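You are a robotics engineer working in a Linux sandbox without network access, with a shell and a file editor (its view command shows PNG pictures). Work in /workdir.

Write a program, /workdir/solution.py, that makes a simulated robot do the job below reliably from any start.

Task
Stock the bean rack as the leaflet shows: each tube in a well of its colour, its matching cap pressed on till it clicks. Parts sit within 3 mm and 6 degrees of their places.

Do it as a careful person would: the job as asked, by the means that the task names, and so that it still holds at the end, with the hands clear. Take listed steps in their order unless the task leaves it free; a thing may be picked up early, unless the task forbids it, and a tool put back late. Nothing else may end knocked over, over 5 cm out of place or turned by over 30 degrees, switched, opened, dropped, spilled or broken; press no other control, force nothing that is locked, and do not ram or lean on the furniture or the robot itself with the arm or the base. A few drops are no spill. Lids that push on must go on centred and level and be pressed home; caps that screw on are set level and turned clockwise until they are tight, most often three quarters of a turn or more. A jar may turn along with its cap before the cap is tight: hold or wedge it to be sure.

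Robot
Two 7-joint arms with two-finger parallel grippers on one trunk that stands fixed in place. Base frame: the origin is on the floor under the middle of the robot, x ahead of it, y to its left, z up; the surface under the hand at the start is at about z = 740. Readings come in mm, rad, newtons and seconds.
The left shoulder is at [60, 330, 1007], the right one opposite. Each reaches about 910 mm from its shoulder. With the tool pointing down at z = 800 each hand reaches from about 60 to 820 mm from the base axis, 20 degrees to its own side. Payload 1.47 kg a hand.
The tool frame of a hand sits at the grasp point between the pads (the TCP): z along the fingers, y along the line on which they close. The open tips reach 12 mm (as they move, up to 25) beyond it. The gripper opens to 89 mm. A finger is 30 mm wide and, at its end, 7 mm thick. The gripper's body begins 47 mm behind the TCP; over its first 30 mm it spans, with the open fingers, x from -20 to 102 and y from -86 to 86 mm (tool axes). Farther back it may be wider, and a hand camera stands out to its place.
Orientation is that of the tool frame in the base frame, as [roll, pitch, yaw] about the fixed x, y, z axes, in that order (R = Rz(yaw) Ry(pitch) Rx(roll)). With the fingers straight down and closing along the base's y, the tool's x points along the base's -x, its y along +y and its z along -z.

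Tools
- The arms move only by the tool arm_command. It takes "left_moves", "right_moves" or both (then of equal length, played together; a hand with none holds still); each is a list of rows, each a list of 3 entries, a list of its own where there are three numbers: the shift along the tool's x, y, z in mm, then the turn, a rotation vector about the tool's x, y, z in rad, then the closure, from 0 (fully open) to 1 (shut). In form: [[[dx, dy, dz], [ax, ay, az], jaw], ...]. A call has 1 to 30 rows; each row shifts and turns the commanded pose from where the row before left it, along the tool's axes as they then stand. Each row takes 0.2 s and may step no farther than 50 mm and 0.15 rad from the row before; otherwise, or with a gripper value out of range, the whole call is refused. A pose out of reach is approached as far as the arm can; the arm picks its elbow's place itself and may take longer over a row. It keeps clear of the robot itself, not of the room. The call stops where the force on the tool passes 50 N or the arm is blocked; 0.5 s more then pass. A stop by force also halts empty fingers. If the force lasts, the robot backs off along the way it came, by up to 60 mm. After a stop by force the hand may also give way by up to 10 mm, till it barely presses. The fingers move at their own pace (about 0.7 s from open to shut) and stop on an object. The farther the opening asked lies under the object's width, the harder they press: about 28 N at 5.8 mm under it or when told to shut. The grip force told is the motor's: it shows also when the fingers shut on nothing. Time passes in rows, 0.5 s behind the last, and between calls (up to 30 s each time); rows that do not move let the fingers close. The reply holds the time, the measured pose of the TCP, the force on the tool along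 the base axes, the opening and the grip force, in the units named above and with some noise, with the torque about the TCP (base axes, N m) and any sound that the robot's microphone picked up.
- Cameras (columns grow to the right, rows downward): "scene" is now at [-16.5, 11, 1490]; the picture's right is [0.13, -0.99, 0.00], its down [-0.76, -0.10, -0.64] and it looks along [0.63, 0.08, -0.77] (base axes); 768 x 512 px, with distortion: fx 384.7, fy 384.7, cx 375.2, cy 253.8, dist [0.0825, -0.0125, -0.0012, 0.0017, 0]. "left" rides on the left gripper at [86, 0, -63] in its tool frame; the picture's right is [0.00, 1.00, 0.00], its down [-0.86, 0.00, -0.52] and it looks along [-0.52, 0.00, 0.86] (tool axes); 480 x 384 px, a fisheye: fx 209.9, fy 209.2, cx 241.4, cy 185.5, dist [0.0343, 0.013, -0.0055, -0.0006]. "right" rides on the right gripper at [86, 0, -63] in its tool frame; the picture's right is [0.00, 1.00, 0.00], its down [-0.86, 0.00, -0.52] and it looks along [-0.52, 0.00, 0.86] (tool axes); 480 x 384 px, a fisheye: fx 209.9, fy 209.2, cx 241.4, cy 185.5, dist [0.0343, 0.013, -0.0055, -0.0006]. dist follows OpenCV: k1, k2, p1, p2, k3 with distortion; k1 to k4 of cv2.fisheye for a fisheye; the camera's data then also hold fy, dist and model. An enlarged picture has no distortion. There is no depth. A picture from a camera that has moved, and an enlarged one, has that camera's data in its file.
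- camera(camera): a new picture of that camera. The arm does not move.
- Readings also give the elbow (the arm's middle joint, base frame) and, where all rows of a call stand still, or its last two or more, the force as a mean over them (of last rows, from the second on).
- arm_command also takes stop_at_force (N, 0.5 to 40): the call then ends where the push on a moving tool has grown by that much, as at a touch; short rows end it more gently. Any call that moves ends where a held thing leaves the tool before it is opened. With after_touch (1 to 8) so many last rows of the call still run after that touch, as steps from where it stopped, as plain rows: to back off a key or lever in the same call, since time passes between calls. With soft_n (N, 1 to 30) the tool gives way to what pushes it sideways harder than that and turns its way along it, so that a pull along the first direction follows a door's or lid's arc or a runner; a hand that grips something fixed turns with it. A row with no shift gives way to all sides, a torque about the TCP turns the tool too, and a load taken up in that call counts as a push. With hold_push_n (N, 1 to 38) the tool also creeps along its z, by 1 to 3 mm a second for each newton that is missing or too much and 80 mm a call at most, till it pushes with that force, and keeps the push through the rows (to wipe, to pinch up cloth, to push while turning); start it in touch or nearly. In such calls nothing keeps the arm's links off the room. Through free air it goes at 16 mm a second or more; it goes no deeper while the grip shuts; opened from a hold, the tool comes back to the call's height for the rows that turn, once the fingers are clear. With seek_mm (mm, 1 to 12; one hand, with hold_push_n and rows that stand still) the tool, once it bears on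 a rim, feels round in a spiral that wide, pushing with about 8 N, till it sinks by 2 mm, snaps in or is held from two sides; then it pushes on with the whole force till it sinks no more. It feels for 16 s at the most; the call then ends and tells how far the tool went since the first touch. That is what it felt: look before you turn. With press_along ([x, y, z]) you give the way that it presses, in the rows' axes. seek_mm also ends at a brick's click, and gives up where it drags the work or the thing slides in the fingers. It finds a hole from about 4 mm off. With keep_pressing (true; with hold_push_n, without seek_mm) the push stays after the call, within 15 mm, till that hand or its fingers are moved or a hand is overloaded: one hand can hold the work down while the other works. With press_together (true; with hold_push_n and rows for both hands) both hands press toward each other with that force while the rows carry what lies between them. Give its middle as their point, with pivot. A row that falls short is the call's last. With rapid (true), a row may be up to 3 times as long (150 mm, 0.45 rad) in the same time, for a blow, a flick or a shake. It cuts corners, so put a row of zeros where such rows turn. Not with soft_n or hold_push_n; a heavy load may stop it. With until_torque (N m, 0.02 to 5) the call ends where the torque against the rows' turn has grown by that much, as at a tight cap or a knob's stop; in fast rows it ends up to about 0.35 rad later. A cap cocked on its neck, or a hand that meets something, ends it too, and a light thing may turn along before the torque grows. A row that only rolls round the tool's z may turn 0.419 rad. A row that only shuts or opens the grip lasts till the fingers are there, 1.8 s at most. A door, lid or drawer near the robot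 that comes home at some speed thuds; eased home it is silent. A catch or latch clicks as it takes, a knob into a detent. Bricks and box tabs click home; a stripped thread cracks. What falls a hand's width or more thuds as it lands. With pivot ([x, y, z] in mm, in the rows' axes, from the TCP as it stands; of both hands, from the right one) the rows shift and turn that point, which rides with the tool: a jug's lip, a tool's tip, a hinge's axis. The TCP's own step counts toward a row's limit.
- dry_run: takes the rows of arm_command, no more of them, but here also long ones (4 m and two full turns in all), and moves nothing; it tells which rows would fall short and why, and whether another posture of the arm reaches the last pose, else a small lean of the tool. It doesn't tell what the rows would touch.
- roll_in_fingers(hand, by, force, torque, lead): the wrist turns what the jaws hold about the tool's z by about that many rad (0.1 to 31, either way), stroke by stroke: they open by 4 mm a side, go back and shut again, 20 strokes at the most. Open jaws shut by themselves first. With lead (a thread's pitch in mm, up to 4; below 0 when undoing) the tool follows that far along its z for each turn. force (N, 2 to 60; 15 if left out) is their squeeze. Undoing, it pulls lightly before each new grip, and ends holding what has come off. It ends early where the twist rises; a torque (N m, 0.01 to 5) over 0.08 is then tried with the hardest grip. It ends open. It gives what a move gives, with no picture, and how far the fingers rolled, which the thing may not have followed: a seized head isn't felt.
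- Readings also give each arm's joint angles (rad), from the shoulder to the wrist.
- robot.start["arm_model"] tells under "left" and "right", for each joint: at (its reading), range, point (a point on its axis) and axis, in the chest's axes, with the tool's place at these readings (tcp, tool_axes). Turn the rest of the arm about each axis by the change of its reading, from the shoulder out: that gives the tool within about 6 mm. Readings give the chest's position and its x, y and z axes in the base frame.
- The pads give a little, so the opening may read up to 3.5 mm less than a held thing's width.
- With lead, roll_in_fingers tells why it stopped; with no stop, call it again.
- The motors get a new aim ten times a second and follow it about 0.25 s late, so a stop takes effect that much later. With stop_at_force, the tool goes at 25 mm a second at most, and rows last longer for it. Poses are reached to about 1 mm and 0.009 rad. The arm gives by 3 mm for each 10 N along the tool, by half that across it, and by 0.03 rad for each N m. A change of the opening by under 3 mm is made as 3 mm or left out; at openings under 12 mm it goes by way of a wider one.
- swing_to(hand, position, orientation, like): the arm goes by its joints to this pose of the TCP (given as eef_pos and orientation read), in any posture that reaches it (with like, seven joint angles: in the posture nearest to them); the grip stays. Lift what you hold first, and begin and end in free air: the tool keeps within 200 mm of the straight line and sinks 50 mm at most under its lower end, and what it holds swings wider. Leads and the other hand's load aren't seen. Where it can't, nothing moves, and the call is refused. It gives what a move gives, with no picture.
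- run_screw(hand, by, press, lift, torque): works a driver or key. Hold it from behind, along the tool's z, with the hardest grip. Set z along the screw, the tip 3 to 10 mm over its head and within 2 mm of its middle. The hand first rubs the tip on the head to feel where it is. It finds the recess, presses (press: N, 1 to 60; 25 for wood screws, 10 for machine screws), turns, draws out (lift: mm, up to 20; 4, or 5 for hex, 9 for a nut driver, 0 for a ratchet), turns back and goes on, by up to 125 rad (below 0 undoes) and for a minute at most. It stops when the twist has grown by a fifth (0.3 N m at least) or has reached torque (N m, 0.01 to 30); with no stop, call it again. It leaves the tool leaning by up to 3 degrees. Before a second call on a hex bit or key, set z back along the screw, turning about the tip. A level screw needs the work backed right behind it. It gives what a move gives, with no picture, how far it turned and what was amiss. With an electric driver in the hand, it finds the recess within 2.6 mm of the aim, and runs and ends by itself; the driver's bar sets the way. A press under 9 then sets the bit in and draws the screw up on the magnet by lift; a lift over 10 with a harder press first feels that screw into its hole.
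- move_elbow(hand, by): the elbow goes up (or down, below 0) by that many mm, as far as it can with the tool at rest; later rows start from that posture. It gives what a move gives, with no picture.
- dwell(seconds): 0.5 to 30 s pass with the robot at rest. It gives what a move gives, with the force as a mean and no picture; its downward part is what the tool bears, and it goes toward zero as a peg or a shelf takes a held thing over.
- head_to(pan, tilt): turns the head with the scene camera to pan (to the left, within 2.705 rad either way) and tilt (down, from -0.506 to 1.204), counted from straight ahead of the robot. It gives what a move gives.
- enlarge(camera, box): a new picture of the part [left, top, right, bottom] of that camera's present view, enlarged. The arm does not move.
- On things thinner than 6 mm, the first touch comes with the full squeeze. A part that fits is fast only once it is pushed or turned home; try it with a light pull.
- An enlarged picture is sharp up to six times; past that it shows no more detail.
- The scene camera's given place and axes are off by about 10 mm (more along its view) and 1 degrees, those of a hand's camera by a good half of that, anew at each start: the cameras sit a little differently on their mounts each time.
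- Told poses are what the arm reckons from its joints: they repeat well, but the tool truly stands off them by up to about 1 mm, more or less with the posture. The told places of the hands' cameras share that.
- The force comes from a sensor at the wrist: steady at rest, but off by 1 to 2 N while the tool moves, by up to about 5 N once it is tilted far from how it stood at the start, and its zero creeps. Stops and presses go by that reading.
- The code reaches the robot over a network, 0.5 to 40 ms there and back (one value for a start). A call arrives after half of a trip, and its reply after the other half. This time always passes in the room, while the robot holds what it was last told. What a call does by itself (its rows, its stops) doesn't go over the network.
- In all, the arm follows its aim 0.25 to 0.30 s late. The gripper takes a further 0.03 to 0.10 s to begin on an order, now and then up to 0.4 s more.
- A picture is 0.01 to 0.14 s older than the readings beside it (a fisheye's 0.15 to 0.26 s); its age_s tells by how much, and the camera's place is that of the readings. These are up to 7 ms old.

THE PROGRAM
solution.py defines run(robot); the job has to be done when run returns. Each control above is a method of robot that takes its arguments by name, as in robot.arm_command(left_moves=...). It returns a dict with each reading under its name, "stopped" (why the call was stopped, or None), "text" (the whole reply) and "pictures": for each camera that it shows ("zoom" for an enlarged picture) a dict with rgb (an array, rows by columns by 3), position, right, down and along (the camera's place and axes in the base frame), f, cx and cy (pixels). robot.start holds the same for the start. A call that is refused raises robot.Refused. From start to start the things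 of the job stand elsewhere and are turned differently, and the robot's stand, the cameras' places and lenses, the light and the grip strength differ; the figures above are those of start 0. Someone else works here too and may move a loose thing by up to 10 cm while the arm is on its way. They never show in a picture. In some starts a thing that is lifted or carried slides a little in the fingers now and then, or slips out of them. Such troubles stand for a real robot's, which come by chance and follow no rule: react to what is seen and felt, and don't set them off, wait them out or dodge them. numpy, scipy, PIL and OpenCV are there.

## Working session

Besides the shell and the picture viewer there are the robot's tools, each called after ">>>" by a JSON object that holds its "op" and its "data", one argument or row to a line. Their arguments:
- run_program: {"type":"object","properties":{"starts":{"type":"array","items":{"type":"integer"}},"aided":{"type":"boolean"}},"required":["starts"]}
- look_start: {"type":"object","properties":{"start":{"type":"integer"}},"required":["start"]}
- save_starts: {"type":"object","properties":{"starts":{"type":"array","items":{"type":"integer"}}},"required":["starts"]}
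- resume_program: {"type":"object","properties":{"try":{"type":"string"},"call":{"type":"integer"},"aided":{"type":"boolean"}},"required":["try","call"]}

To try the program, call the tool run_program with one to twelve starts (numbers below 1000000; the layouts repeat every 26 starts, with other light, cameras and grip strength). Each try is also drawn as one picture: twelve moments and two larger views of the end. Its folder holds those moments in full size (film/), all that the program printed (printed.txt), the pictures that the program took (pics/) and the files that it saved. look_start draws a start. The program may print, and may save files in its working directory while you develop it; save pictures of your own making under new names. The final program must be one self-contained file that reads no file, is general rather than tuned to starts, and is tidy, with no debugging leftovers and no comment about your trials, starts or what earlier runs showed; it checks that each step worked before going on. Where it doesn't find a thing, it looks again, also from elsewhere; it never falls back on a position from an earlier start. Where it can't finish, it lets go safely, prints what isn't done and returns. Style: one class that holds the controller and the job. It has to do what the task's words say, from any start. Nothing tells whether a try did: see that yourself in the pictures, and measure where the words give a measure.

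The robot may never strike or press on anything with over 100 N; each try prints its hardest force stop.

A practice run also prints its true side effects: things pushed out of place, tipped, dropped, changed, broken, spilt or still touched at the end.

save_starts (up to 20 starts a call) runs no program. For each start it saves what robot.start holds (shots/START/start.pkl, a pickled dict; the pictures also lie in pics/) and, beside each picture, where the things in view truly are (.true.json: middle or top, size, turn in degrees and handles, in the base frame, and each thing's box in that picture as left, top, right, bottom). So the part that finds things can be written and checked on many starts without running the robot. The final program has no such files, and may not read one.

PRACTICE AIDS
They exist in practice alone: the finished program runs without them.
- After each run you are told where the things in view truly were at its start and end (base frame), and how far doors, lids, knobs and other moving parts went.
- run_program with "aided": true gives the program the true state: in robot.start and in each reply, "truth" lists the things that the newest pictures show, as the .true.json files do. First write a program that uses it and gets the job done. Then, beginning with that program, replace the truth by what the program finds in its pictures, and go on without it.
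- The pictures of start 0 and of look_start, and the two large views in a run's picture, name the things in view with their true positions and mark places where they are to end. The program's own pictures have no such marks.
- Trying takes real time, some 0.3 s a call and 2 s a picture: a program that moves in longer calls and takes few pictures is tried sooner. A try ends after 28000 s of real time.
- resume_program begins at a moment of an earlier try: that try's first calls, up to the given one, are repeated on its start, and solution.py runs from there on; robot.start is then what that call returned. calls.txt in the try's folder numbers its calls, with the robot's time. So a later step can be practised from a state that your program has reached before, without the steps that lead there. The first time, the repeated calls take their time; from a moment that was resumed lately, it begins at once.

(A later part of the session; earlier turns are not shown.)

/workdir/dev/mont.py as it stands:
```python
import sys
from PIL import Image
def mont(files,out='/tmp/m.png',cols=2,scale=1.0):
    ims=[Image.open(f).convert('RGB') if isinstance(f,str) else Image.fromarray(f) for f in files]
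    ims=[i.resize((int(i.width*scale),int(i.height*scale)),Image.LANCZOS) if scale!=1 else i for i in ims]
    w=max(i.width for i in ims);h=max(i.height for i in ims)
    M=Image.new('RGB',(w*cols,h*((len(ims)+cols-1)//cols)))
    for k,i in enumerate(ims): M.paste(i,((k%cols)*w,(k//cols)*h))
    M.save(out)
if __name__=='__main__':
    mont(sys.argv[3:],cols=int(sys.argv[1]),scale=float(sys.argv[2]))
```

View /tmp/m.png

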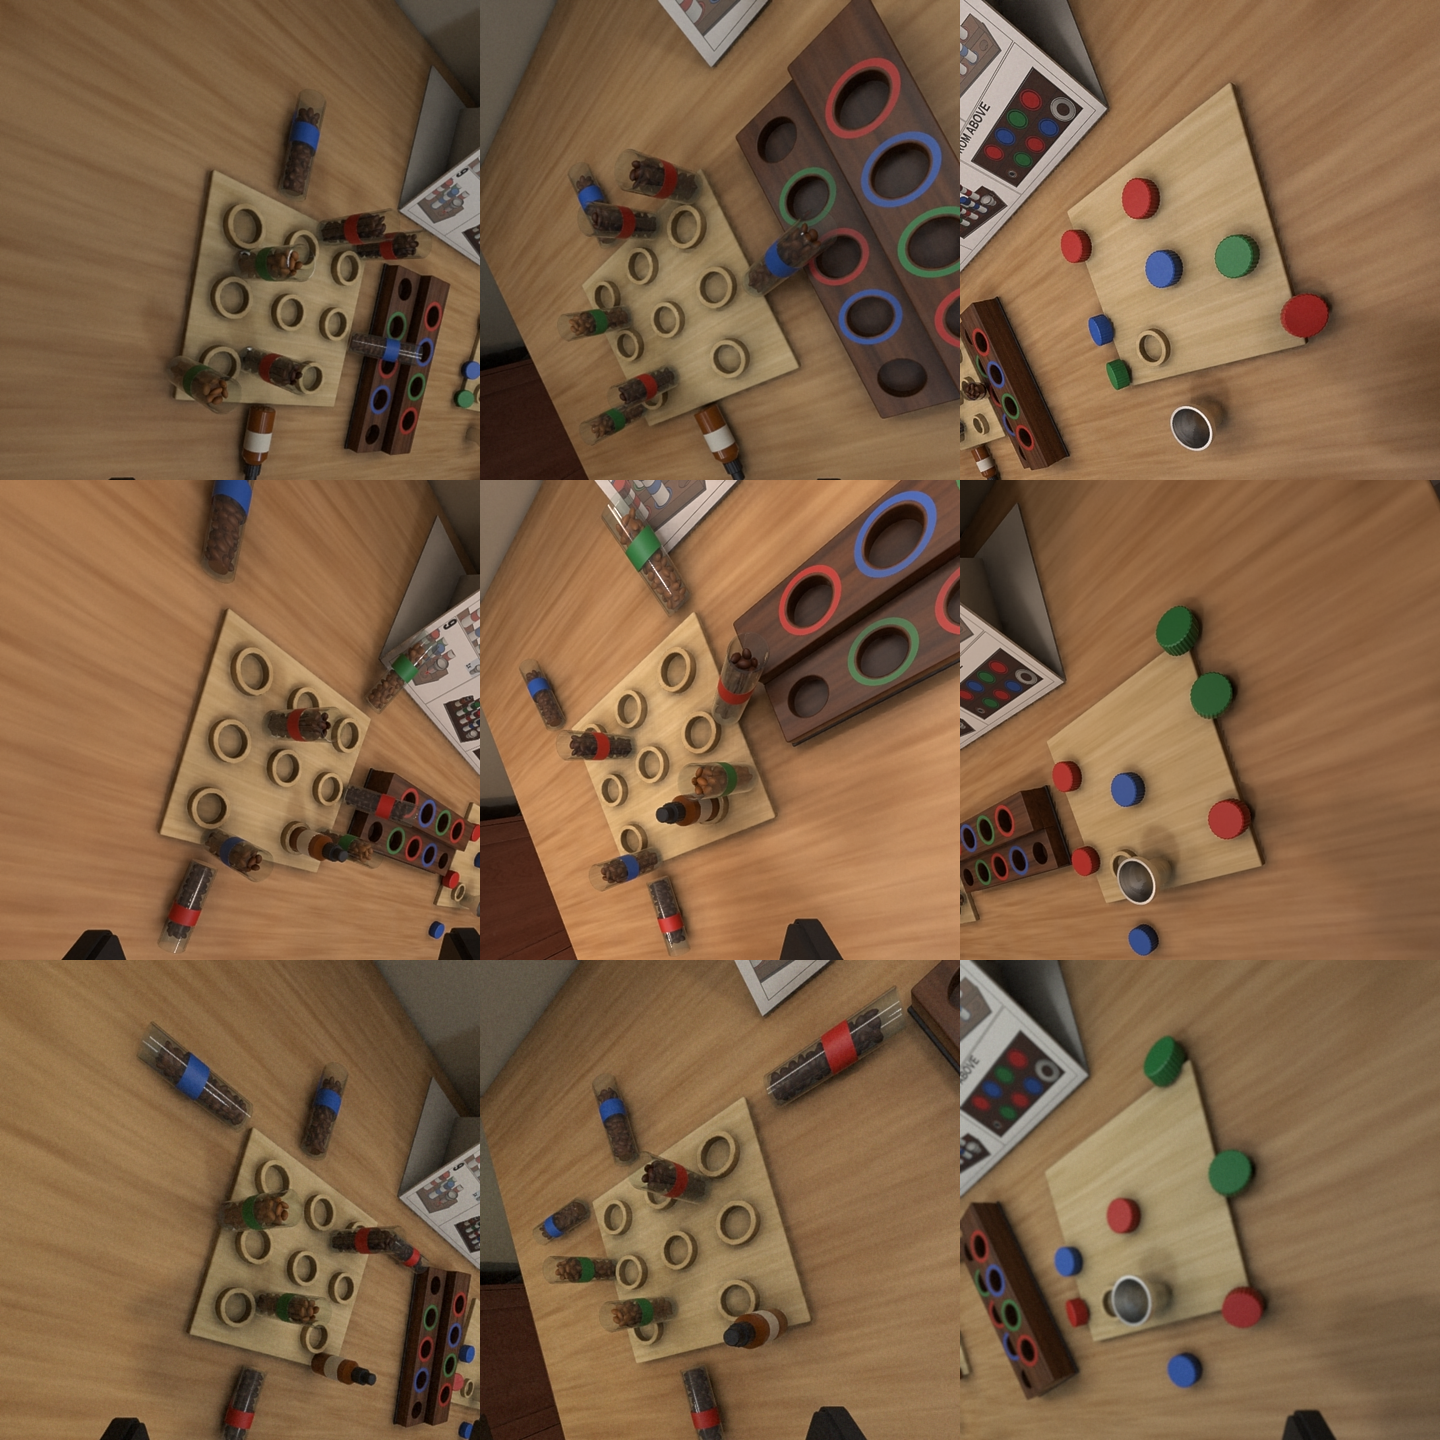

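```bash
mkdir -p /workdir/dev/src; cd /workdir/dev/src; cat > 00_head.py <<'EOF'
"""Stock the bean rack as its leaflet shows.

The leaflet's order: the outer, then the inner tubes of the high row, their caps in the same order,
the tubes of the low row, their caps, the mister and last the funnel.

Lengths are in mm and poses in the base frame. A part is a body of revolution, placed by the middle
of its underside (base) and the unit vector towards its top (axis).
"""
from itertools import combinations, product
from types import SimpleNamespace as Record

import cv2
import numpy as np
from scipy.optimize import least_squares
from scipy.spatial.transform import Rotation

UP = np.array([0.0, 0.0, 1.0])
SIDE = {"left": 1, "right": -1}
COLOURS = ("red", "green", "blue")

# The furniture and the rack. The rack's x runs along it, its y towards the high row.
TABLE_Z = 740.0
BOARD_HEIGHT = 10.0
COLLAR_RADIUS, COLLAR_HEIGHT = 21.5, 10.0
WOOD_RGB = np.array([1.34, 1.0, 0.67])
WORK_AREA = np.array([[x, y, z] for x in (340, 950) for y in (-640, 700) for z in (TABLE_Z, TABLE_Z + 110)])
RACK_HALF = np.array([138.0, 56.0])
HIGH_TIER, LOW_TIER, WELL_DEPTH = 46.0, 28.0, 22.0
WELLS = np.array([[54.0 * (i - 1.5), 28.0, HIGH_TIER] for i in range(4)]
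                 + [[54.0 * (i - 2), -28.0, LOW_TIER] for i in range(5)])
RINGED_WELLS = (0, 1, 2, 3, 5, 6, 7)
RING_RADII = (17.0, 21.9)
STEPS = (("tube", (0, 3)), ("tube", (1, 2)), ("cap", (0, 3)), ("cap", (1, 2)),
         ("tube", (5, 6, 7)), ("cap", (5, 6, 7)), ("mister", (4,)), ("funnel", (8,)))

# The parts. solid: cylinders (from, to, radius) that enclose it; mark: the cylinder it is measured by;
# skin: cones (from, radius, to, radius, look, weight) that it is recognised by.
SHAPES = {
    "tube": Record(height=98.0, solid=[(0, 98, 15.3)], mark=(48.0, 66.0, 15.3),
                   skin=[(48, 15.3, 66, 15.3, "own", 1.0), (5, 11, 46, 11, "dark", 0.3),
                         (68, 11, 80, 11, "dark", 0.3), (90, 9, 98, 9, "dark", -0.3)]),
    "cap": Record(height=17.0, solid=[(0, 17, 18.0)], mark=(0.0, 16.6, 17.6),
                  skin=[(0, 17.6, 17, 17.6, "own", 1.0), (17, 17.6, 17, 0, "own", 1.0), (0, 0, 0, 17.6, "own", 1.0)]),
    "mister": Record(height=92.0, solid=[(0, 63, 15.2), (63, 80, 10.0), (80, 92, 6.5)], mark=(25.0, 47.0, 15.2),
                     skin=[(25, 15.2, 47, 15.2, "label", 1.0), (0, 15, 25, 15, "amber", 0.7),
                           (47, 15, 57, 15, "amber", 0.7), (57, 15, 65, 9.5, "amber", 0.7), (0, 0, 0, 15, "amber", 0.7),
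                           (66, 9.5, 80, 9.5, "black", 1.0), (81, 6.5, 92, 6.5, "black", 1.0),
                           (80, 9.5, 92, 0, "black", 0.5)]),
    "funnel": Record(height=46.0, solid=[(0, 24, 15.0), (24, 31, 20.0), (31, 46, 25.0)], mark=(46.0, 46.0, 22.5),
                     skin=[(46, 24, 46, 0, "grey", 1.0), (0, 15, 22, 15, "mirror", 0.8),
                           (22, 15, 38, 25, "mirror", 0.8), (38, 25, 46, 25, "mirror", 0.8)]),
}

# The hand, in its tool frame.
CAMERA_AT = np.array([86.0, 0.0, -63.0])
CAMERA_AXES = np.array([[0.0, -0.857, -0.515], [1.0, 0.0, 0.0], [0.0, -0.515, 0.857]])
CLEAR_SIGHT = np.array([-0.242, 0.0, 0.970])
FULL_OPENING = 88.8


def unit(vector):
    vector = np.asarray(vector, float)
    return vector / np.maximum(np.linalg.norm(vector, axis=-1, keepdims=True), 1e-9)


def turn(rotation_vector):
    return Rotation.from_rotvec(rotation_vector).as_matrix()


def angle_between(a, b):
    return np.arccos(np.clip(np.sum(unit(a) * unit(b), axis=-1), -1, 1))


def shortest_turn(a, b):
    """The rotation that takes direction a to direction b."""
    return turn(unit(np.cross(a, b)) * angle_between(a, b))


def frame_along(axis):
    """Axes (columns) whose z is the given direction and whose y is level."""
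    y = unit(np.cross(UP, axis) + [0.0, 1e-7, 0.0])
    return np.stack([np.cross(y, axis), y, axis], axis=-1)


def circle(count, start=0.0, span=2 * np.pi):
    """Unit vectors in the xy plane, spread evenly over an arc."""
    angles = start + span * (np.arange(count) + 0.5) / count
    return np.column_stack([np.cos(angles), np.sin(angles), np.zeros(count)])


def sample(image, pixels):
    """Bilinear values of an image at pixels of any shape (..., 2); NaN outside it."""
    flat = np.nan_to_num(pixels, nan=-9).reshape(-1, 2).clip(-9, 3e4).astype(np.float32)
    grid = np.pad(flat, ((0, -len(flat) % 1024), (0, 0))).reshape(-1, 1024, 2)
    values = cv2.remap(image, grid, None, cv2.INTER_LINEAR, borderValue=(np.nan,) * 4)
    return values.reshape(-1, *image.shape[2:])[:len(flat)].reshape(*pixels.shape[:-1], *image.shape[2:])


class BeanRackStocker:
    """Sees, plans and moves. A failed action raises RuntimeError, and its step is then tried afresh."""

    def __init__(self, robot):
        self.robot = robot
        self.reading = dict(robot.start)
        self.random = np.random.default_rng(1)
        self.lenses = dict(robot.start["pictures"])
        self.mount = {camera: np.zeros(6) for camera in ("scene", *SIDE)}
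        self.gains = {}
        self.opening = {hand: FULL_OPENING for hand in SIDE}
        self.aim = {hand: self.pose(hand) for hand in SIDE}
        self.held = {hand: None for hand in SIDE}
        self.parked = set()
        self.rack = None
        self.leaflet = None
        self.boards = []
        self.collars = []
        self.bare_table = None
        self.loose = []
        self.stocked = {}

    def call(self, control, **arguments):
        reply = getattr(self.robot, control)(**arguments)
        self.reading.update(reply)
        return reply

    def pose(self, hand):
        axes = Rotation.from_euler("xyz", self.reading[hand + "_orientation"]).as_matrix()
        return np.array(self.reading[hand + "_eef_pos"]), axes

EOF
cat > 10_camera.py <<'EOF'
    # ------------------------------------------------------------------ pictures

    def told_camera(self, camera):
        if camera in SIDE:
            position, axes = self.pose(camera)
            return position + axes @ CAMERA_AT, axes @ CAMERA_AXES
        lens = self.lenses[camera]
        return lens["position"], np.column_stack([lens["right"], lens["down"], lens["along"]])

    def true_camera(self, camera, told):
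        """A camera's place and axes, with the error of its mount taken out."""
        position, axes = told
        return position + axes @ self.mount[camera][:3], axes @ turn(self.mount[camera][3:])

    def lens_box(self, camera, low, high):
        """The box of the distorted picture whose enlargement covers these undistorted directions."""
        lens = self.lenses[camera]
        grid = np.stack(np.meshgrid(*np.linspace(low, high, 7).T), axis=-1).reshape(-1, 2)
        matrix = np.array([[lens["f"], 0, lens["cx"]], [0, lens["fy"], lens["cy"]], [0, 0, 1]])
        if lens["model"] == "fisheye":
            pixels = cv2.fisheye.distortPoints(grid[None], matrix, lens["dist"])
        else:
            rays = np.column_stack([grid, np.ones(len(grid))])
            pixels = cv2.projectPoints(rays, np.zeros(3), np.zeros(3), matrix, lens["dist"])[0]
        u, v = np.moveaxis(pixels.reshape(7, 7, 2), 2, 0)
        size = np.array(lens["rgb"].shape[1::-1])
        first = np.clip([u[:, 0].max() - 2, v[0].max() - 2], 0, size - 12)
        last = np.clip([u[:, -1].min() + 2, v[-1].min() + 2], first + 12, size)
        return [float(edge) for edge in (*first, *last)]

    def look(self, camera, points, tiles=(1, 1)):
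        """An undistorted view that shows the points, pieced together from enlarged pictures."""
        position, axes = self.true_camera(camera, self.told_camera(camera))
        seen = (points - position) @ axes
        directions = np.clip(seen[:, :2] / np.maximum(seen[:, 2:], 1.0), [-1.3, -1.1], [1.3, 1.1])
        low, high = directions.min(axis=0), directions.max(axis=0)
        step = (high - low) / tiles
        pictures = []
        for index in np.ndindex(*tiles):
            box = self.lens_box(camera, low + step * index, low + step * index + step)
            pictures.append(self.call("enlarge", camera=camera, box=box)["pictures"]["zoom"])
        picture = pictures[0] if len(pictures) == 1 else self.stitch(pictures, low, high)
        return self.make_view(camera, picture)

    @staticmethod
    def stitch(pictures, low, high):
        """Blend enlarged pictures of one camera, which share their axes, into one."""
        f = np.median([picture["f"] for picture in pictures])
        size = tuple(int(extent) + 2 for extent in (high - low) * f)
        centre = -low * f
        total, weights = np.zeros((*size[::-1], 3), np.float32), np.zeros(size[::-1], np.float32)
        for picture in pictures:
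            scale = f / picture["f"]
            shift = centre - scale * np.array([picture["cx"], picture["cy"]])
            warp = np.column_stack([np.eye(2) * scale, shift])
            rows, columns = (np.minimum(np.arange(n), np.arange(n)[::-1]) for n in picture["rgb"].shape[:2])
            weight = cv2.warpAffine(np.minimum.outer(rows, columns).astype(np.float32), warp, size)
            total += weight[..., None] * cv2.warpAffine(picture["rgb"], warp, size, borderMode=cv2.BORDER_REPLICATE)
            weights += weight
        rgb = np.where(weights[..., None] > 0, total / np.maximum(weights, 1e-6)[..., None], np.nan)
        return dict(pictures[-1], rgb=rgb, f=f, cx=centre[0], cy=centre[1])

    def make_view(self, camera, picture):
        """A view balanced in colour and brightness on the table's wood, as this camera first saw it."""
        rgb = picture["rgb"].astype(np.float32)
        if camera not in self.gains:
            pixels = rgb[::4, ::4].reshape(-1, 3)
            warmth = (pixels[:, 0] - pixels[:, 2]) / (pixels[:, 0] + pixels[:, 2] + 1)
            wood = pixels[(np.abs(warmth - 0.34) < 0.14) & (pixels[:, 1] > 0.62 * pixels[:, 0])]
            self.gains[camera] = 130 * WOOD_RGB / np.median(wood, axis=0)
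        told = picture["position"], np.column_stack([picture["right"], picture["down"], picture["along"]])
        return Record(camera=camera, told=told, f=picture["f"], centre=np.array([picture["cx"], picture["cy"]]),
                      rgb=(rgb * self.gains[camera]).astype(np.float32), maps={})

    def eye(self, view):
        return self.true_camera(view.camera, view.told)[0]

    def project(self, view, points):
        position, axes = self.true_camera(view.camera, view.told)
        seen = (points - position) @ axes
        return seen[..., :2] / np.maximum(seen[..., 2:], 1e-3) * view.f + view.centre

    def rays(self, view, pixels):
        axes = self.true_camera(view.camera, view.told)[1]
        flat = (np.asarray(pixels, float) - view.centre) / view.f
        return unit(np.concatenate([flat, np.ones_like(flat[..., :1])], axis=-1) @ axes.T)

    def at_height(self, view, pixels, z):
        eye, rays = self.eye(view), self.rays(view, pixels)
        return eye + rays * (z - eye[2]) / np.minimum(rays[..., 2:], -1e-3)

    def pixels_per_mm(self, view, point):
        position, axes = self.true_camera(view.camera, view.told)
        return view.f / max((point - position) @ axes[:, 2], 20.0)

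    def cue(self, view, look):
        """How much each pixel has a certain look, from -1 to 1."""
        if look not in view.maps:
            view.maps[look] = np.clip(self.raw_cue(view, look), -1, 1).astype(np.float32)
        return view.maps[look]

    def raw_cue(self, view, look):
        red, green, blue = cv2.split(cv2.GaussianBlur(view.rgb, (0, 0), 0.6))
        light = (red + green + blue) / 3
        warmth = (red - blue) / (red + blue + 8)
        if look == "red":
            return ((red - green - np.abs(green - blue)) / (red + 25) - 0.34) / 0.2
        if look == "green":
            return ((green - np.maximum(red, blue)) / (green + 20) - 0.03) / 0.2
        if look == "blue":
            return ((blue - np.maximum(red, green)) / (blue + 20) - 0.13) / 0.2
        if look == "ring":
            return np.max([self.cue(view, colour) for colour in COLOURS], axis=0)
        if look == "amber":
            return np.minimum((warmth - 0.5) / 0.1, -self.cue(view, "red"))
        if look == "board":
            return np.minimum((green / (red + 1) - 0.805) / 0.03, (warmth - 0.17) / 0.04)
        if look == "grey":
            return np.minimum((0.19 - warmth) / 0.08, -self.cue(view, "ring"))
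        if look == "shade":
            return -np.log((light + 10) / 110) / 2
        if look == "label":
            return np.minimum((0.25 - warmth) / 0.08, np.minimum((light - 70) / 25, -self.cue(view, "ring")))
        if look == "black":
            return np.minimum((0.25 - warmth) / 0.1, (85 - light) / 25)
        size = int(45 * self.pixels_per_mm(view, self.at_height(view, np.array(light.shape[::-1]) / 2, TABLE_Z))) | 1
        around = cv2.morphologyEx(cv2.blur(np.nan_to_num(light), (5, 5)), cv2.MORPH_CLOSE, np.ones((size, size)))
        return (0.68 - light / (around + 1)) / 0.15

    def covered(self, view, bodies):
        """The mask of pixels that show any of the convex bodies, each given by its corners."""
        mask = np.zeros(view.rgb.shape[:2], np.uint8)
        position, axes = self.true_camera(view.camera, view.told)
        for corners in bodies:
            corners = corners[(corners - position) @ axes[:, 2] > 15]
            if len(corners) > 2:
                cv2.fillConvexPoly(mask, cv2.convexHull(self.project(view, corners).round().astype(np.int32)), 1)
        return mask > 0

    # ------------------------------------------------------------------ fitting outlines to edges

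    def trace(self, view, outline, reach):
        """Seek the edge beside each outline point, up to reach mm away.

        Returns the normal of the plane through the eye and the edge, the point's distance to that
        plane and whether an edge was there."""
        points, tangents, outwards, look = outline
        normals = unit(np.cross(points - self.eye(view), tangents))
        normals *= np.sign(np.sum(normals * outwards, axis=1, keepdims=True))
        step = max(0.5 / self.pixels_per_mm(view, points.mean(axis=0)), reach / 40)
        offsets = np.arange(-round(reach / step) - 5, round(reach / step) + 6) * step
        pixels = self.project(view, points[:, None] + normals[:, None] * offsets[:, None])
        profile = sample(self.cue(view, look), pixels)
        drop = np.nan_to_num(profile[:, :-8] - profile[:, 8:])
        rows, peak = np.arange(len(points))[:, None], np.argmax(drop * (1 - 0.3 * (offsets[4:-4] / reach) ** 2), axis=1)
        found = (drop[rows[:, 0], peak] > (0.08 if look == "shade" else 0.6)) & (peak > 0) & (peak < drop.shape[1] - 1)
        window = peak[:, None] + np.arange(9)
        colours = np.nan_to_num(sample(view.rgb, pixels[rows, window]))
        slope = np.einsum("nkc,nc->nk", np.diff(colours, axis=1), colours[:, -1] - colours[:, 0])
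        slope = np.maximum(slope - 0.25 * slope.max(axis=1, keepdims=True), 0) + 1e-9
        return normals, np.sum(slope * (offsets[window[:, 1:]] - step / 2), axis=1) / slope.sum(axis=1), found

    def fit(self, views, outline_of, origin, axes, slack, reaches):
        """Move a body's frame till its outline lies on the edges in the views.

        outline_of(origin, axes, eye) gives the outline; slack is the expected error of the first guess
        (three shifts, three turns). Also returns, for each view, the share of the outline on an edge."""
        first_origin, first_axes, shares = origin, axes, []
        for reach in reaches:
            traces = []
            for view in views:
                outline = outline_of(origin, axes, self.eye(view))
                traces.append((outline[0], *self.trace(view, outline, reach)))
            points, normals, misses, found = (np.concatenate(column) for column in zip(*traces))
            jacobian = np.hstack([normals, np.cross(points - origin, normals)])
            moved = np.concatenate([origin - first_origin, Rotation.from_matrix(axes @ first_axes.T).as_rotvec()])
            stiffness, change = 1 / np.square(slack), np.zeros(6)
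            for scale in (reach, reach / 2, reach / 4, reach / 4):
                weights = found / (1 + ((misses - jacobian @ change) / scale) ** 2) ** 2 / (0.3 + scale) ** 2
                change = np.linalg.solve((jacobian.T * weights) @ jacobian + np.diag(stiffness),
                                         (jacobian.T * weights) @ misses - stiffness * moved)
            origin, axes = origin + change[:3], turn(change[3:]) @ axes
            on_edge = found & (np.abs(misses - jacobian @ change) < 0.6 * reach)
            shares = [part.mean() for part in np.split(on_edge, np.cumsum([len(t[0]) for t in traces])[:-1])]
        return origin, axes, shares

EOF
cat > 20_scene.py <<'EOF'
    # ------------------------------------------------------------------ the rack, the leaflet and the table

    def on_rack(self, points):
        return self.rack.origin + np.asarray(points) @ self.rack.axes.T

    @staticmethod
    def ring_outline(origin, axes, _eye):
        radial = np.tile(circle(32), (2 * len(RINGED_WELLS), 1))
        centres = np.repeat(WELLS[list(RINGED_WELLS)], 64, axis=0)
        radii = np.tile(np.repeat(RING_RADII, 32), len(RINGED_WELLS))[:, None]
        outwards = radial * np.sign(radii - np.mean(RING_RADII))
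        return origin + (centres + radii * radial) @ axes.T, np.cross(UP, radial) @ axes.T, outwards @ axes.T, "ring"

    def ring_match(self, view, origins, yaws):
        """How well the pattern of rings, at each origin and yaw, matches the colours in a view."""
        scale = self.pixels_per_mm(view, origins.mean(axis=0))
        colourful = cv2.GaussianBlur((self.cue(view, "ring") > 0).astype(np.float32), (0, 0), 2 * scale)
        spots = WELLS[list(RINGED_WELLS), None] + np.vstack([circle(10) * np.mean(RING_RADII), circle(2) * 3])
        points = origins[:, None, None] + np.einsum("nij,wkj->nwki", turn(np.outer(yaws, UP)), spots)
        values = np.nan_to_num(sample(colourful, self.project(view, points)))
        return np.sqrt(np.maximum(values[..., :10].mean(axis=2) - values[..., 10:].mean(axis=2), 0)).mean(axis=1)

    def best_ring_pose(self, view, origins, yaws):
        """Climb from the best of the given rack poses to the best match near them."""
        for spread in (6.0, 4.0, 2.5, 1.5, 0.0):
            match = self.ring_match(view, origins, yaws)
            best = np.repeat(np.argsort(-match)[:20], 40)
            noise = self.random.normal(size=(len(best), 3)) * spread
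            origins, yaws = origins[best] + noise * [1, 1, 0], yaws[best] + noise[:, 2] / 70
        return origins[0], turn(UP * yaws[0])

    def find_rack(self, view):
        """Seek the rack anywhere in a view; its rings' colours are read the first time."""
        _, _, stats, centres = cv2.connectedComponentsWithStats((self.cue(view, "ring") > 0).astype(np.uint8))
        spots = self.at_height(view, centres[1:][stats[1:, cv2.CC_STAT_AREA] > 40], TABLE_Z + HIGH_TIER)
        yaws = np.arange(0, 2 * np.pi, 0.06)
        wells = np.einsum("nij,wj->wni", turn(np.outer(yaws, UP)), WELLS[list(RINGED_WELLS)] * [1, 1, 0] + UP * HIGH_TIER)
        origins = (spots[:, None, None] - wells).reshape(-1, 3)
        if not len(origins):
            raise RuntimeError("no rack in view")
        origin, axes = self.best_ring_pose(view, origins, np.resize(yaws, len(origins)))
        origin, axes, shares = self.fit([view], self.ring_outline, origin, axes, [5, 5, 0.1, 1e-4, 1e-4, 0.1], (3, 2))
        if shares[0] < 0.25:
            raise RuntimeError("no rack in view")
        colours = self.rack.colours if self.rack else {}
        self.rack = Record(origin=origin, axes=axes, colours=colours)
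        for well in set(RINGED_WELLS) - set(colours):
            pixels = self.project(view, self.on_rack(WELLS[well] + circle(40) * np.mean(RING_RADII)))
            colours[well] = max(COLOURS, key=lambda colour: np.sum(sample(self.cue(view, colour), pixels) > 0))

    def rings_seen(self, view):
        """The middles of the rings in the told frame of the view's camera, or None if they do not show."""
        yaw = np.arctan2(self.rack.axes[1, 0], self.rack.axes[0, 0])
        noise = self.random.normal(size=(1500, 3))
        origin, axes = self.best_ring_pose(view, self.rack.origin + noise * [18, 18, 0], yaw + noise[:, 2] * 0.04)
        slack = [15, 15, 15, 0.03, 0.03, 0.05]
        origin, axes, shares = self.fit([view], self.ring_outline, origin, axes, slack, (5, 3, 2, 1.2, 1.0))
        if shares[0] < 0.45:
            return None
        position, camera_axes = self.true_camera(view.camera, view.told)
        return (origin + WELLS[list(RINGED_WELLS)] @ axes.T - position) @ camera_axes

    def calibrate(self, views):
        """Find the rack's pose and the mounts' errors that make all these views of the rack agree."""
        sightings = [(view, rings) for view in views if (rings := self.rings_seen(view)) is not None]
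        cameras = sorted({view.camera for view, _ in sightings})
        expected = np.array([6.0, 6.0, 8.0, 0.012, 0.012, 0.012])

        def misfit(values):
            self.rack.origin, self.rack.axes = np.append(values[:2], TABLE_Z), turn(UP * values[2])
            self.mount.update(zip(cameras, values[3:].reshape(-1, 6) * expected))
            terms = [values[3:] * 0.7]
            for view, rings in sightings:
                position, axes = self.true_camera(view.camera, view.told)
                terms.append((position + rings @ axes.T - self.on_rack(WELLS[list(RINGED_WELLS)])).ravel())
            return np.concatenate(terms)

        yaw = np.arctan2(self.rack.axes[1, 0], self.rack.axes[0, 0])
        guess = np.concatenate([self.rack.origin[:2], [yaw], *(self.mount[camera] / expected for camera in cameras)])
        misses = misfit(least_squares(misfit, guess, loss="soft_l1", x_scale="jac").x)[6 * len(cameras):]
        if len(sightings) < len(views) - 1 or np.sqrt(np.mean(misses ** 2)) > 1.2:
            raise RuntimeError("the views of the rack do not agree")
        return np.sqrt(np.mean(misses ** 2))

    def find_leaflet(self, view):
        """The leaflet is the pale four-sided sheet that stands on the table."""
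        pale = ((self.cue(view, "grey") > 0) & (view.rgb.mean(axis=2) > 125)).astype(np.uint8)
        contours, _ = cv2.findContours(cv2.morphologyEx(pale, cv2.MORPH_CLOSE, np.ones((5, 5))),
                                       cv2.RETR_EXTERNAL, cv2.CHAIN_APPROX_SIMPLE)
        for contour in sorted(contours, key=cv2.contourArea, reverse=True)[:5]:
            hull = cv2.convexHull(contour).astype(np.float32)
            if len(hull) < 4:
                continue
            quad = cv2.approxPolyN(hull, 4).reshape(4, 2)
            quad = quad[np.argsort(quad[:, 1])]
            top, foot = (pair[np.argsort(pair[:, 0])] for pair in (quad[:2], quad[2:]))
            foot = self.at_height(view, foot, TABLE_Z + 2)
            along, width = unit(foot[1] - foot[0]), np.linalg.norm(foot[1] - foot[0])
            rays, eye = self.rays(view, top), self.eye(view)
            sheets = []
            for lean in np.radians(np.arange(0, 40, 0.5)):
                normal = turn(-along * lean) @ np.cross(along, UP)
                corners = eye + rays * ((foot[0] - eye) @ normal / (rays @ normal))[:, None]
                sheets.append((abs(np.linalg.norm(corners[1] - corners[0]) - width), normal, corners))
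            miss, normal, corners = min(sheets, key=lambda sheet: sheet[0])
            filled = cv2.contourArea(contour) / cv2.contourArea(cv2.convexHull(quad))
            if miss < 15 and filled > 0.75 and 250 < width < 600 and foot[:, 0].min() > WORK_AREA[0, 0]:
                self.leaflet = Record(corners=np.vstack([foot, corners]), along=along, normal=normal)
                return
        raise RuntimeError("no leaflet in view")

    def plan_view(self, view, image, z):
        """An image of the view as it would look from above at height z: 2 mm a pixel, x down the rows."""
        x, y = np.meshgrid(np.arange(0, 1200, 2.0), np.arange(-1000, 1000, 2.0), indexing="ij")
        return sample(image, self.project(view, np.stack([x, y, np.full_like(x, z)], axis=-1)))

    @staticmethod
    def from_plan(cells):
        return np.asarray(cells, float)[..., ::-1] * 2 + [0, -1000]

    def map_boards(self, views):
        """Find the two boards that the parts came on, and the wooden collars on them."""
        top = TABLE_Z + BOARD_HEIGHT
        votes = np.nansum([self.plan_view(view, self.cue(view, "board"), top) for view in views], axis=0)
        mask = cv2.morphologyEx((votes > 0).astype(np.uint8), cv2.MORPH_OPEN, np.ones((5, 5)))
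        contours, _ = cv2.findContours(cv2.morphologyEx(mask, cv2.MORPH_CLOSE, np.ones((9, 9))),
                                       cv2.RETR_EXTERNAL, cv2.CHAIN_APPROX_SIMPLE)
        self.boards, inside = [], np.zeros_like(mask)
        for contour in contours:
            box = cv2.boxPoints(cv2.minAreaRect(contour))
            if cv2.contourArea(contour) > 4000 and cv2.contourArea(box) < 20000:
                self.boards.append(self.from_plan(box))
                cv2.fillConvexPoly(inside, box.astype(np.int32), 1)
        radius = 2 * np.hypot(*np.mgrid[-14:15, -14:15])
        rim, beside = np.abs(radius - 19) < 1.3, (np.abs(radius - 14.5) < 1.3) | (np.abs(radius - 23.5) < 1.3)
        kernel = (beside / beside.sum() - rim / rim.sum()).astype(np.float32)
        response = 0
        for view in views:
            shade = self.plan_view(view, self.cue(view, "shade"), top + COLLAR_HEIGHT)
            shade = np.nan_to_num(shade - cv2.blur(np.nan_to_num(shade), (15, 15)))
            response = response + cv2.filter2D(np.clip(shade, -0.08, 0.08), -1, kernel) / len(views)
        peaks = (response == cv2.dilate(response, np.ones((17, 17)))) & (response > 0.02) & (inside > 0)
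        self.collars = list(self.from_plan(np.argwhere(peaks)[:, ::-1]))
        return response, peaks

    def map_bare_table(self, view):
        """For each spot of the plan, how far the table's wood lies bare around it."""
        red, green, blue = cv2.split(cv2.GaussianBlur(self.plan_view(view, view.rgb, TABLE_Z), (0, 0), 1.5))
        wood = (np.abs(green / red - 0.745) < 0.07) & (np.abs(blue / red - 0.5) < 0.11) & (green > 62)
        self.bare_table = 2 * cv2.distanceTransform(np.pad(wood, 1).astype(np.uint8), cv2.DIST_L2, 5)[1:-1, 1:-1]

EOF
cat > 30_parts.py <<'EOF'
    # ------------------------------------------------------------------ the parts

    @staticmethod
    def posed(part, base, axis):
        return Record(kind=part.kind, colour=part.colour, base=np.array(base, float), axis=unit(axis))

    @staticmethod
    def name(part):
        return f"{part.colour} {part.kind}" if part.colour else part.kind

    @staticmethod
    def mark_middle(part):
        return part.base + part.axis * np.mean(SHAPES[part.kind].mark[:2])

    @staticmethod
    def hull_points(part, margin=0.0):
        rim = circle(12) @ frame_along(part.axis).T
        return np.vstack([part.base + part.axis * height + rim * (radius + margin)
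                          for start, end, radius in SHAPES[part.kind].solid for height in (start - margin, end + margin)])

    @staticmethod
    def lowest_z(kind, bases, axes):
        slant = np.sqrt(np.maximum(1 - axes[..., 2] ** 2, 0))
        return bases[..., 2] + np.min([axes[..., 2] * height - slant * radius
                                       for start, end, radius in SHAPES[kind].solid for height in (start, end)], axis=0)

    @staticmethod
    def mark_outline(part, middle, axis, eye):
        """The edges of a part's mark that an eye sees: points, tangents, outward directions and its look."""
        start, end, radius = SHAPES[part.kind].mark
        half, height = (end - start) / 2, (eye - middle) @ axis
        towards = eye - middle - axis * height
        frame = np.column_stack([unit(towards), np.cross(axis, unit(towards)), axis])
        limit = np.arccos(min(radius / max(np.linalg.norm(towards), 1e-6), 1.0))
        near, far = circle(24, -0.92 * limit, 1.84 * limit), circle(24, limit, 2 * (np.pi - limit))
        sides = np.repeat(circle(2, -2 * limit, 4 * limit), 8, axis=0)
        pieces = [(sides * radius + np.outer(np.tile(np.linspace(-0.8, 0.8, 8), 2), UP * half), np.tile(UP, (16, 1)), sides)]
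        if part.kind == "funnel":
            pieces = [(circle(64) * radius * (1 if height > 0.2 * np.linalg.norm(towards) else 1e3),
                       np.cross(UP, circle(64)), circle(64))]
        else:
            for end_sign in (-1, 1):
                faces_eye = part.kind == "cap" and height * end_sign > half
                arc = far if faces_eye else near
                outwards = arc if faces_eye else np.tile(UP * end_sign, (len(arc), 1))
                pieces.append((arc * radius + UP * half * end_sign, np.cross(UP, arc), outwards))
        points, tangents, outwards = (np.vstack(column) @ frame.T for column in zip(*pieces))
        return middle + points, tangents, outwards, part.colour or {"mister": "label", "funnel": "shade"}[part.kind]

    def measure(self, part, views, slack, reaches):
        """Refine a part's pose on its edges; also gives the share of its outline found in each view."""
        middle, axes, shares = self.fit(
            views, lambda origin, frame, eye: self.mark_outline(part, origin, frame[:, 2], eye),
            self.mark_middle(part), frame_along(part.axis), slack, reaches)
        return self.posed(part, middle - axes[:, 2] * np.mean(SHAPES[part.kind].mark[:2]), axes[:, 2]), shares

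    @staticmethod
    def skin_points(kind):
        """Patches of a part's surface, by look: their places, normals, areas and weights in its own frame."""
        patches = {}
        for start, first, end, last, look, weight in SHAPES[kind].skin:
            length = np.hypot(end - start, last - first)
            count = int(np.ceil(length / (12 if look == "dark" else 6.5)))
            for row in range(count):
                share = (row + 0.5) / count
                radius = first + share * (last - first)
                rim = circle(int(np.clip(radius, 5, 18)), row)
                normals = (rim * (end - start) + UP * (first - last)) / length
                area = np.full(len(rim), 2 * np.pi * radius / len(rim) * length / count)
                places = rim * radius + UP * (start + share * (end - start))
                patches.setdefault(look, []).append(np.column_stack([places, normals, area * weight]))
        return {look: np.vstack(rows) for look, rows in patches.items()}

    def evidence(self, part, skin, bases, axes, views):
        """For each pose and view, the area that looks as the part would, less the area that does not,
        and the most that this could be."""
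        frames = frame_along(axes).transpose(0, 2, 1)
        score, most = np.zeros((2, len(bases), len(views)))
        for look, patches in skin.items():
            points, normals = bases[:, None] + patches[:, :3] @ frames, patches[:, 3:6] @ frames
            for index, view in enumerate(views):
                sight = unit(self.eye(view) - points)
                facing = np.maximum(np.einsum("npi,npi->np", sight, normals), 0)
                weights = facing * patches[:, 6]
                if look == "mirror":
                    weights = weights * (2 * facing * normals[..., 2] - sight[..., 2] > 0.15)
                cue = self.free_cue(view, {"own": part.colour, "mirror": "grey"}.get(look, look))
                values = sample(cue, self.project(view, points))
                score[:, index] += np.nansum(values * weights, axis=1)
                most[:, index] += np.sum(np.abs(weights) * np.isfinite(values), axis=1)
        return score, most

    def free_cue(self, view, look):
        """A cue, slightly blurred, that says nothing where the known things of that look are."""
        if ("free", look) not in view.maps:
            cue = self.cue(view, look).copy()
            known = [self.hull_points(part, 2.0) for part in self.stocked.values()
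                     if part.kind == "cap" and part.colour == look or look not in COLOURS]
            if look in COLOURS:
                band = np.vstack([circle(12) * 17 + UP * height for height in SHAPES["tube"].mark[:2]])
                known += [part.base + band for part in self.stocked.values() if (part.kind, part.colour) == ("tube", look)]
                known += [self.on_rack(WELLS[well] + circle(16) * 24)
                          for well, colour in self.rack.colours.items() if colour == look]
            elif look != "amber":
                known += [self.leaflet.corners, self.rack_corners()]
            mask = self.covered(view, known)
            cue[mask] = np.minimum(cue[mask], -0.15)
            view.maps["free", look] = cv2.GaussianBlur(cue, (0, 0), 1.0)
        return view.maps["free", look]

    def rack_corners(self):
        return self.on_rack([[*(RACK_HALF + 2) * signs, z] for signs in product((-1, 1), repeat=2) for z in (0, HIGH_TIER)])

    def sightings(self, views, look):
        """Places over the table where blobs of one look in two views meet."""
        blobs = []
        for view in views:
            mask = cv2.morphologyEx((self.free_cue(view, look) > 0).astype(np.uint8), cv2.MORPH_OPEN, np.ones((2, 2)))
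            _, _, stats, centres = cv2.connectedComponentsWithStats(mask)
            scales = np.array([self.pixels_per_mm(view, spot) for spot in self.at_height(view, centres, TABLE_Z + 30)])
            areas = stats[:, cv2.CC_STAT_AREA] / scales ** 2
            blobs.append((self.eye(view), self.rays(view, centres[(areas > 35) & (areas < 5000)])))
        places = []
        for (eye_a, rays_a), (eye_b, rays_b) in combinations(blobs, 2):
            for ray_a, ray_b in product(rays_a, rays_b):
                ranges = np.linalg.lstsq(np.column_stack([ray_a, -ray_b]), eye_b - eye_a, rcond=None)[0]
                near_a, near_b = eye_a + ray_a * ranges[0], eye_b + ray_b * ranges[1]
                place = (near_a + near_b) / 2
                if (np.linalg.norm(near_a - near_b) < 16 and TABLE_Z - 5 < place[2] < TABLE_Z + 140
                        and self.convex_distance(place, self.leaflet_planes()) > 5
                        and all(np.linalg.norm(place - other) > 14 for other in places)):
                    places.append(place)
        return places

    def best_pose(self, part, place, views):
        """Let a swarm of poses around a place climb to the one that the views support best."""
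        skin, middle, count = self.skin_points(part.kind), np.mean(SHAPES[part.kind].mark[:2]), 120

        def worth(middles, axes):
            bases = middles - axes * middle
            sunk = np.maximum(TABLE_Z - 2 - self.lowest_z(part.kind, bases, axes), 0)
            return self.evidence(part, skin, bases, axes, views)[0].sum(axis=1) - 40 * sunk

        axes = unit(self.random.normal(size=(count, 3)) + 0.4 * UP)
        axes[:15] = UP
        axes[15:55, 2] = 0
        middles, axes = place + self.random.normal(size=(count, 3)) * 3, unit(axes)
        middles[:15, 2] += np.linspace(-8, 16, 15)
        middles[:, 2] += np.maximum(TABLE_Z - self.lowest_z(part.kind, middles - axes * middle, axes), 0)
        scores = worth(middles, axes)
        for spread in np.geomspace(6, 0.8, 16):
            new_middles = middles + self.random.normal(size=middles.shape) * spread * self.random.random((len(axes), 1))
            new_axes = unit(axes + self.random.normal(size=axes.shape) * spread / 25 * self.random.random((len(axes), 1)))
            new_scores = worth(new_middles, new_axes)
            better = new_scores > scores
            middles[better], axes[better], scores[better] = new_middles[better], new_axes[better], new_scores[better]
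            order = np.argsort(-scores)
            order = np.concatenate([order[:len(order) * 3 // 4], order[:len(order) // 6]])
            middles, axes, scores = middles[order], axes[order], scores[order]
        return self.posed(part, middles[0] - axes[0] * middle, axes[0])

    def find_parts(self, views):
        """All loose parts that at least two of the views show."""
        found = []
        for look, kinds in [(colour, ("tube", "cap")) for colour in COLOURS] + [("label", ("mister",)), ("grey", ("funnel",))]:
            for place, kind in product(self.sightings(views, look), kinds):
                part = self.best_pose(Record(kind=kind, colour=look if look in COLOURS else None), place, views)
                if kind == "cap" and part.axis[2] < 0:
                    part = self.posed(part, part.base + part.axis * SHAPES[kind].height, -part.axis)
                part, shares = self.measure(part, views, [3, 3, 3, 0.12, 0.12, 0.12], (3, 2, 2))
                score, most = (row[0] for row in self.evidence(part, self.skin_points(kind), part.base[None], part.axis[None], views))
                part.score, part.shares, part.match = score.sum(), np.array(shares), score / np.maximum(most, 100)
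                found.append(part)
        return found

EOF
cat > 40_plan.py <<'EOF'
    @staticmethod
    def convex_distance(points, planes):
        """A lower bound of the distance to a convex body given by its planes (normal, offset)."""
        return np.max(points @ planes[:, :3].T - planes[:, 3], axis=-1)

    def leaflet_planes(self):
        """The leaflet with the stand behind it."""
        corners, along, normal = self.leaflet.corners, self.leaflet.along, self.leaflet.normal
        normals = np.array([normal, along, -along, UP, unit(-normal * [1, 1, 0])])
        return np.column_stack([normals, np.max(corners @ normals.T, axis=0) + [0, 0, 0, 0, 30]])

EOF
cd /workdir; cat > dev/off.py <<'EOF'
import sys, glob, pickle, json, time; sys.path.insert(0,'/workdir/dev')
src=''.join(open(f).read() for f in sorted(glob.glob('/workdir/dev/src/*.py')))
exec(compile(src,'src','exec'))
open('/tmp/src.py','w').write(src)
np.set_printoptions(precision=2,suppress=True,linewidth=170)
from mont import mont
def job(start):
    r=Record(start=pickle.load(open(f'/workdir/shots/{start}/start.pkl','rb')),Refused=ValueError)
    return BeanRackStocker(r)
def truth(start):
    seen={}
    for c in ['scene','left','right']:
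        for t in json.load(open(f'/workdir/shots/{start}/pics/000_{c}.true.json'))['things']: seen[(t['name'],tuple(t['centre']))]=t
    return list(seen.values())
def undist(p):
    K=np.array([[p['f'],0,p['cx']],[0,p['fy'],p['cy']],[0,0,1]])
    return dict(p,rgb=cv2.undistort(p['rgb'],K,p['dist']))
def show(v): return np.clip(np.nan_to_num(v.rgb),0,255).astype(np.uint8).copy()
def draw(J,v,im,part,col=(0,255,255)):
    for u in J.project(v,J.mark_outline(part,J.mark_middle(part),part.axis,J.eye(v))[0])[::2]:
        if np.abs(u).max()<5000: cv2.circle(im,(int(round(u[0])),int(round(u[1]))),0,col,-1)
    a,b=J.project(v,np.array([part.base,part.base+part.axis*SHAPES[part.kind].height])).clip(-5000,5000).round().astype(int)
    cv2.line(im,tuple(a),tuple(b),col,1); cv2.circle(im,tuple(b),2,col,-1)
EOF
cat > dev/o1.py <<'EOF'
from off import *
import pickle
RUNS={0:'007_start0',3:'007_start3',4:'007_start4',6:'008_start6',7:'007_start7',8:'007_start8',10:'007_start10',12:'007_start12'}
def setup(s,verbose=True):
    J=job(s); L={e['tag']:e for e in pickle.load(open(f'/workdir/runs/{RUNS[s]}/log.pkl','rb'))}
    V={}
    for k in ['scene_right:scene','zone_left_0:left','zone_right_0:right']+list(L):
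        if ':' in k and k[:4] not in('grip','fing'): V[k.split(':')[0]]=J.make_view(k.split(':')[1],L[k]['pic'])
    first=[e for e in pickle.load(open(f'/workdir/runs/{RUNS[s]}/log.pkl','rb')) if e['tag']=='scene'][0]
    V['scene']=J.make_view('scene',undist(first['pic']))
    t=time.time(); J.find_rack(V['scene_rack']); o0=J.rack.origin.copy()
    rms=J.calibrate([V[k] for k in V if 'rack' in k])
    J.find_leaflet(V['scene'])
    tr=[t for t in truth(s) if 'rack' in t['name']][0]
    if verbose:
        print(s,o0,J.rack.origin,'%.1f'%np.degrees(np.arctan2(J.rack.axes[1,0],J.rack.axes[0,0])),tr['centre'],tr['yaw'],''.join(J.rack.colours[w][0] for w in RINGED_WELLS),'rms %.2f'%rms,'%.1fs'%(time.time()-t))
        print('   ',[(c,J.mount[c]*[1,1,1,1e3,1e3,1e3]) for c in J.mount]); print('   leaflet',J.leaflet.corners.round().tolist(),J.leaflet.normal)
    return J,V
if __name__=='__main__':
    for s in RUNS: setup(s)
EOF
cd dev; python3 o1.py
```

```text
0 [552.88  26.21 739.99] [548.61  34.47 740.  ] 171.7 [549.0, 35.0, 763.0] 172.0 rbgrgrb rms 0.47 0.8s
    [('scene', array([  1.78,  -3.21, -13.54,  -5.39, -12.02,   7.6 ])), ('left', array([ 5.46, -1.61, -2.58,  8.8 , -0.58, -7.47])), ('right', array([-1.56, -0.62, 10.83,  0.75,  8.68,  0.85]))]
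   leaflet [[770.0, 225.0, 742.0], [774.0, -201.0, 742.0], [922.0, 227.0, 1005.0], [927.0, -199.0, 1007.0]] [-0.87 -0.01  0.5 ]
3 [658.56  18.64 739.98] [687.47  11.35 740.  ] -2.5 [688.0, 11.0, 763.0] -3.0 rbgrgrb rms 0.23 0.9s
    [('scene', array([-0.55, -7.7 ,  6.71, 13.18, 10.33,  4.15])), ('left', array([ 0.59,  9.77,  9.67, -2.22,  1.09, -2.62])), ('right', array([-2.13,  4.37, 15.08, -3.22, -6.02,  0.53]))]
   leaflet [[875.0, 212.0, 742.0], [874.0, -212.0, 742.0], [1013.0, 213.0, 1014.0], [1012.0, -211.0, 1013.0]] [-0.89  0.    0.45]
4 [589.79  10.68 739.98] [573.3    0.09 740.  ] -179.1 [573.0, 0.0, 763.0] -179.0 rbgrgrb rms 0.29 0.8s
    [('scene', array([  4.52,   1.49, -27.82, -11.44,  10.19,  -0.86])), ('left', array([ 0.6 , -1.3 ,  7.08,  5.04, 10.99, -1.69])), ('right', array([ 1.42, -2.69, -1.87,  4.49,  0.41, -2.36]))]
   leaflet [[787.0, 56.0, 742.0], [783.0, -369.0, 742.0], [934.0, 54.0, 1007.0], [930.0, -370.0, 1008.0]] [-0.87  0.01  0.48]
6 [539.87  75.63 739.98] [551.44  62.35 740.  ] 179.3 [551.0, 62.0, 763.0] 179.0 rbgrgrb rms 0.37 0.8s
    [('scene', array([10.65, -4.18, -3.73,  1.86,  4.63, -9.94])), ('left', array([-4.5 , -0.92,  7.97, -4.02, -3.28, -5.29])), ('right', array([ 1.19,  0.37, -0.06,  7.07, -1.59,  0.05]))]
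   leaflet [[748.0, 261.0, 742.0], [773.0, -163.0, 742.0], [897.0, 271.0, 1007.0], [923.0, -154.0, 1008.0]] [-0.87 -0.05  0.49]
7 [579.77 153.28 739.97] [593.65 149.2  740.  ] 138.2 [594.0, 150.0, 763.0] 138.0 rbgrgrb rms 0.34 0.9s
    [('scene', array([ 5.81, -2.5 ,  1.97,  7.6 ,  1.22, -4.34])), ('left', array([-1.61,  8.59, -2.72,  0.55, 13.72,  7.01])), ('right', array([ 3.62, -3.85,  6.86, -0.98,  1.49,  3.4 ]))]
   leaflet [[754.0, 320.0, 742.0], [775.0, -104.0, 742.0], [904.0, 328.0, 1007.0], [925.0, -97.0, 1007.0]] [-0.87 -0.04  0.49]
8 [575.51  -1.69 740.  ] [600.12 -16.81 740.  ] 91.4 [600.0, -17.0, 763.0] 92.0 rbgrgrb rms 0.28 0.8s
    [('scene', array([  3.14,  -0.99, -19.74,  18.26,  12.43,  -4.29])), ('left', array([-5.54, -4.19, -5.07,  2.09,  3.54, -2.81])), ('right', array([ 6.34, -0.03, -7.58, -1.67, -9.47,  0.42]))]
   leaflet [[824.0, 198.0, 742.0], [822.0, -223.0, 742.0], [924.0, 191.0, 1031.0], [922.0, -230.0, 1032.0]] [-0.95  0.01  0.33]
10 [588.34  31.5  739.98] [609.7   25.28 740.  ] -90.1 [610.0, 25.0, 763.0] -90.0 rbgrgrb rms 0.40 0.8s
    [('scene', array([ 2.71,  0.21,  5.63, 17.41,  4.2 ,  6.88])), ('left', array([8.08, 9.28, 5.14, 5.2 , 1.06, 4.86])), ('right', array([ 5.54, -3.25, -2.32,  8.82,  8.21, -1.04]))]
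   leaflet [[789.0, 223.0, 742.0], [761.0, -204.0, 742.0], [943.0, 211.0, 1005.0], [916.0, -216.0, 1006.0]] [-0.86  0.06  0.51]
12 [674.56  -6.26 739.98] [684.36 -11.77 740.  ] -165.8 [684.0, -12.0, 763.0] -166.0 rbgrgrb rms 0.28 0.8s
    [('scene', array([  0.14,  -7.26, -10.47,  -0.73,   5.68,  -6.01])), ('left', array([0.39, 2.73, 2.7 , 0.13, 5.87, 3.01])), ('right', array([ 7.76,  4.88, -3.46, -8.31, -7.48,  3.89]))]
   leaflet [[877.0, 171.0, 742.0], [882.0, -255.0, 742.0], [1023.0, 173.0, 1011.0], [1026.0, -253.0, 1007.0]] [-0.88 -0.01  0.48]
```

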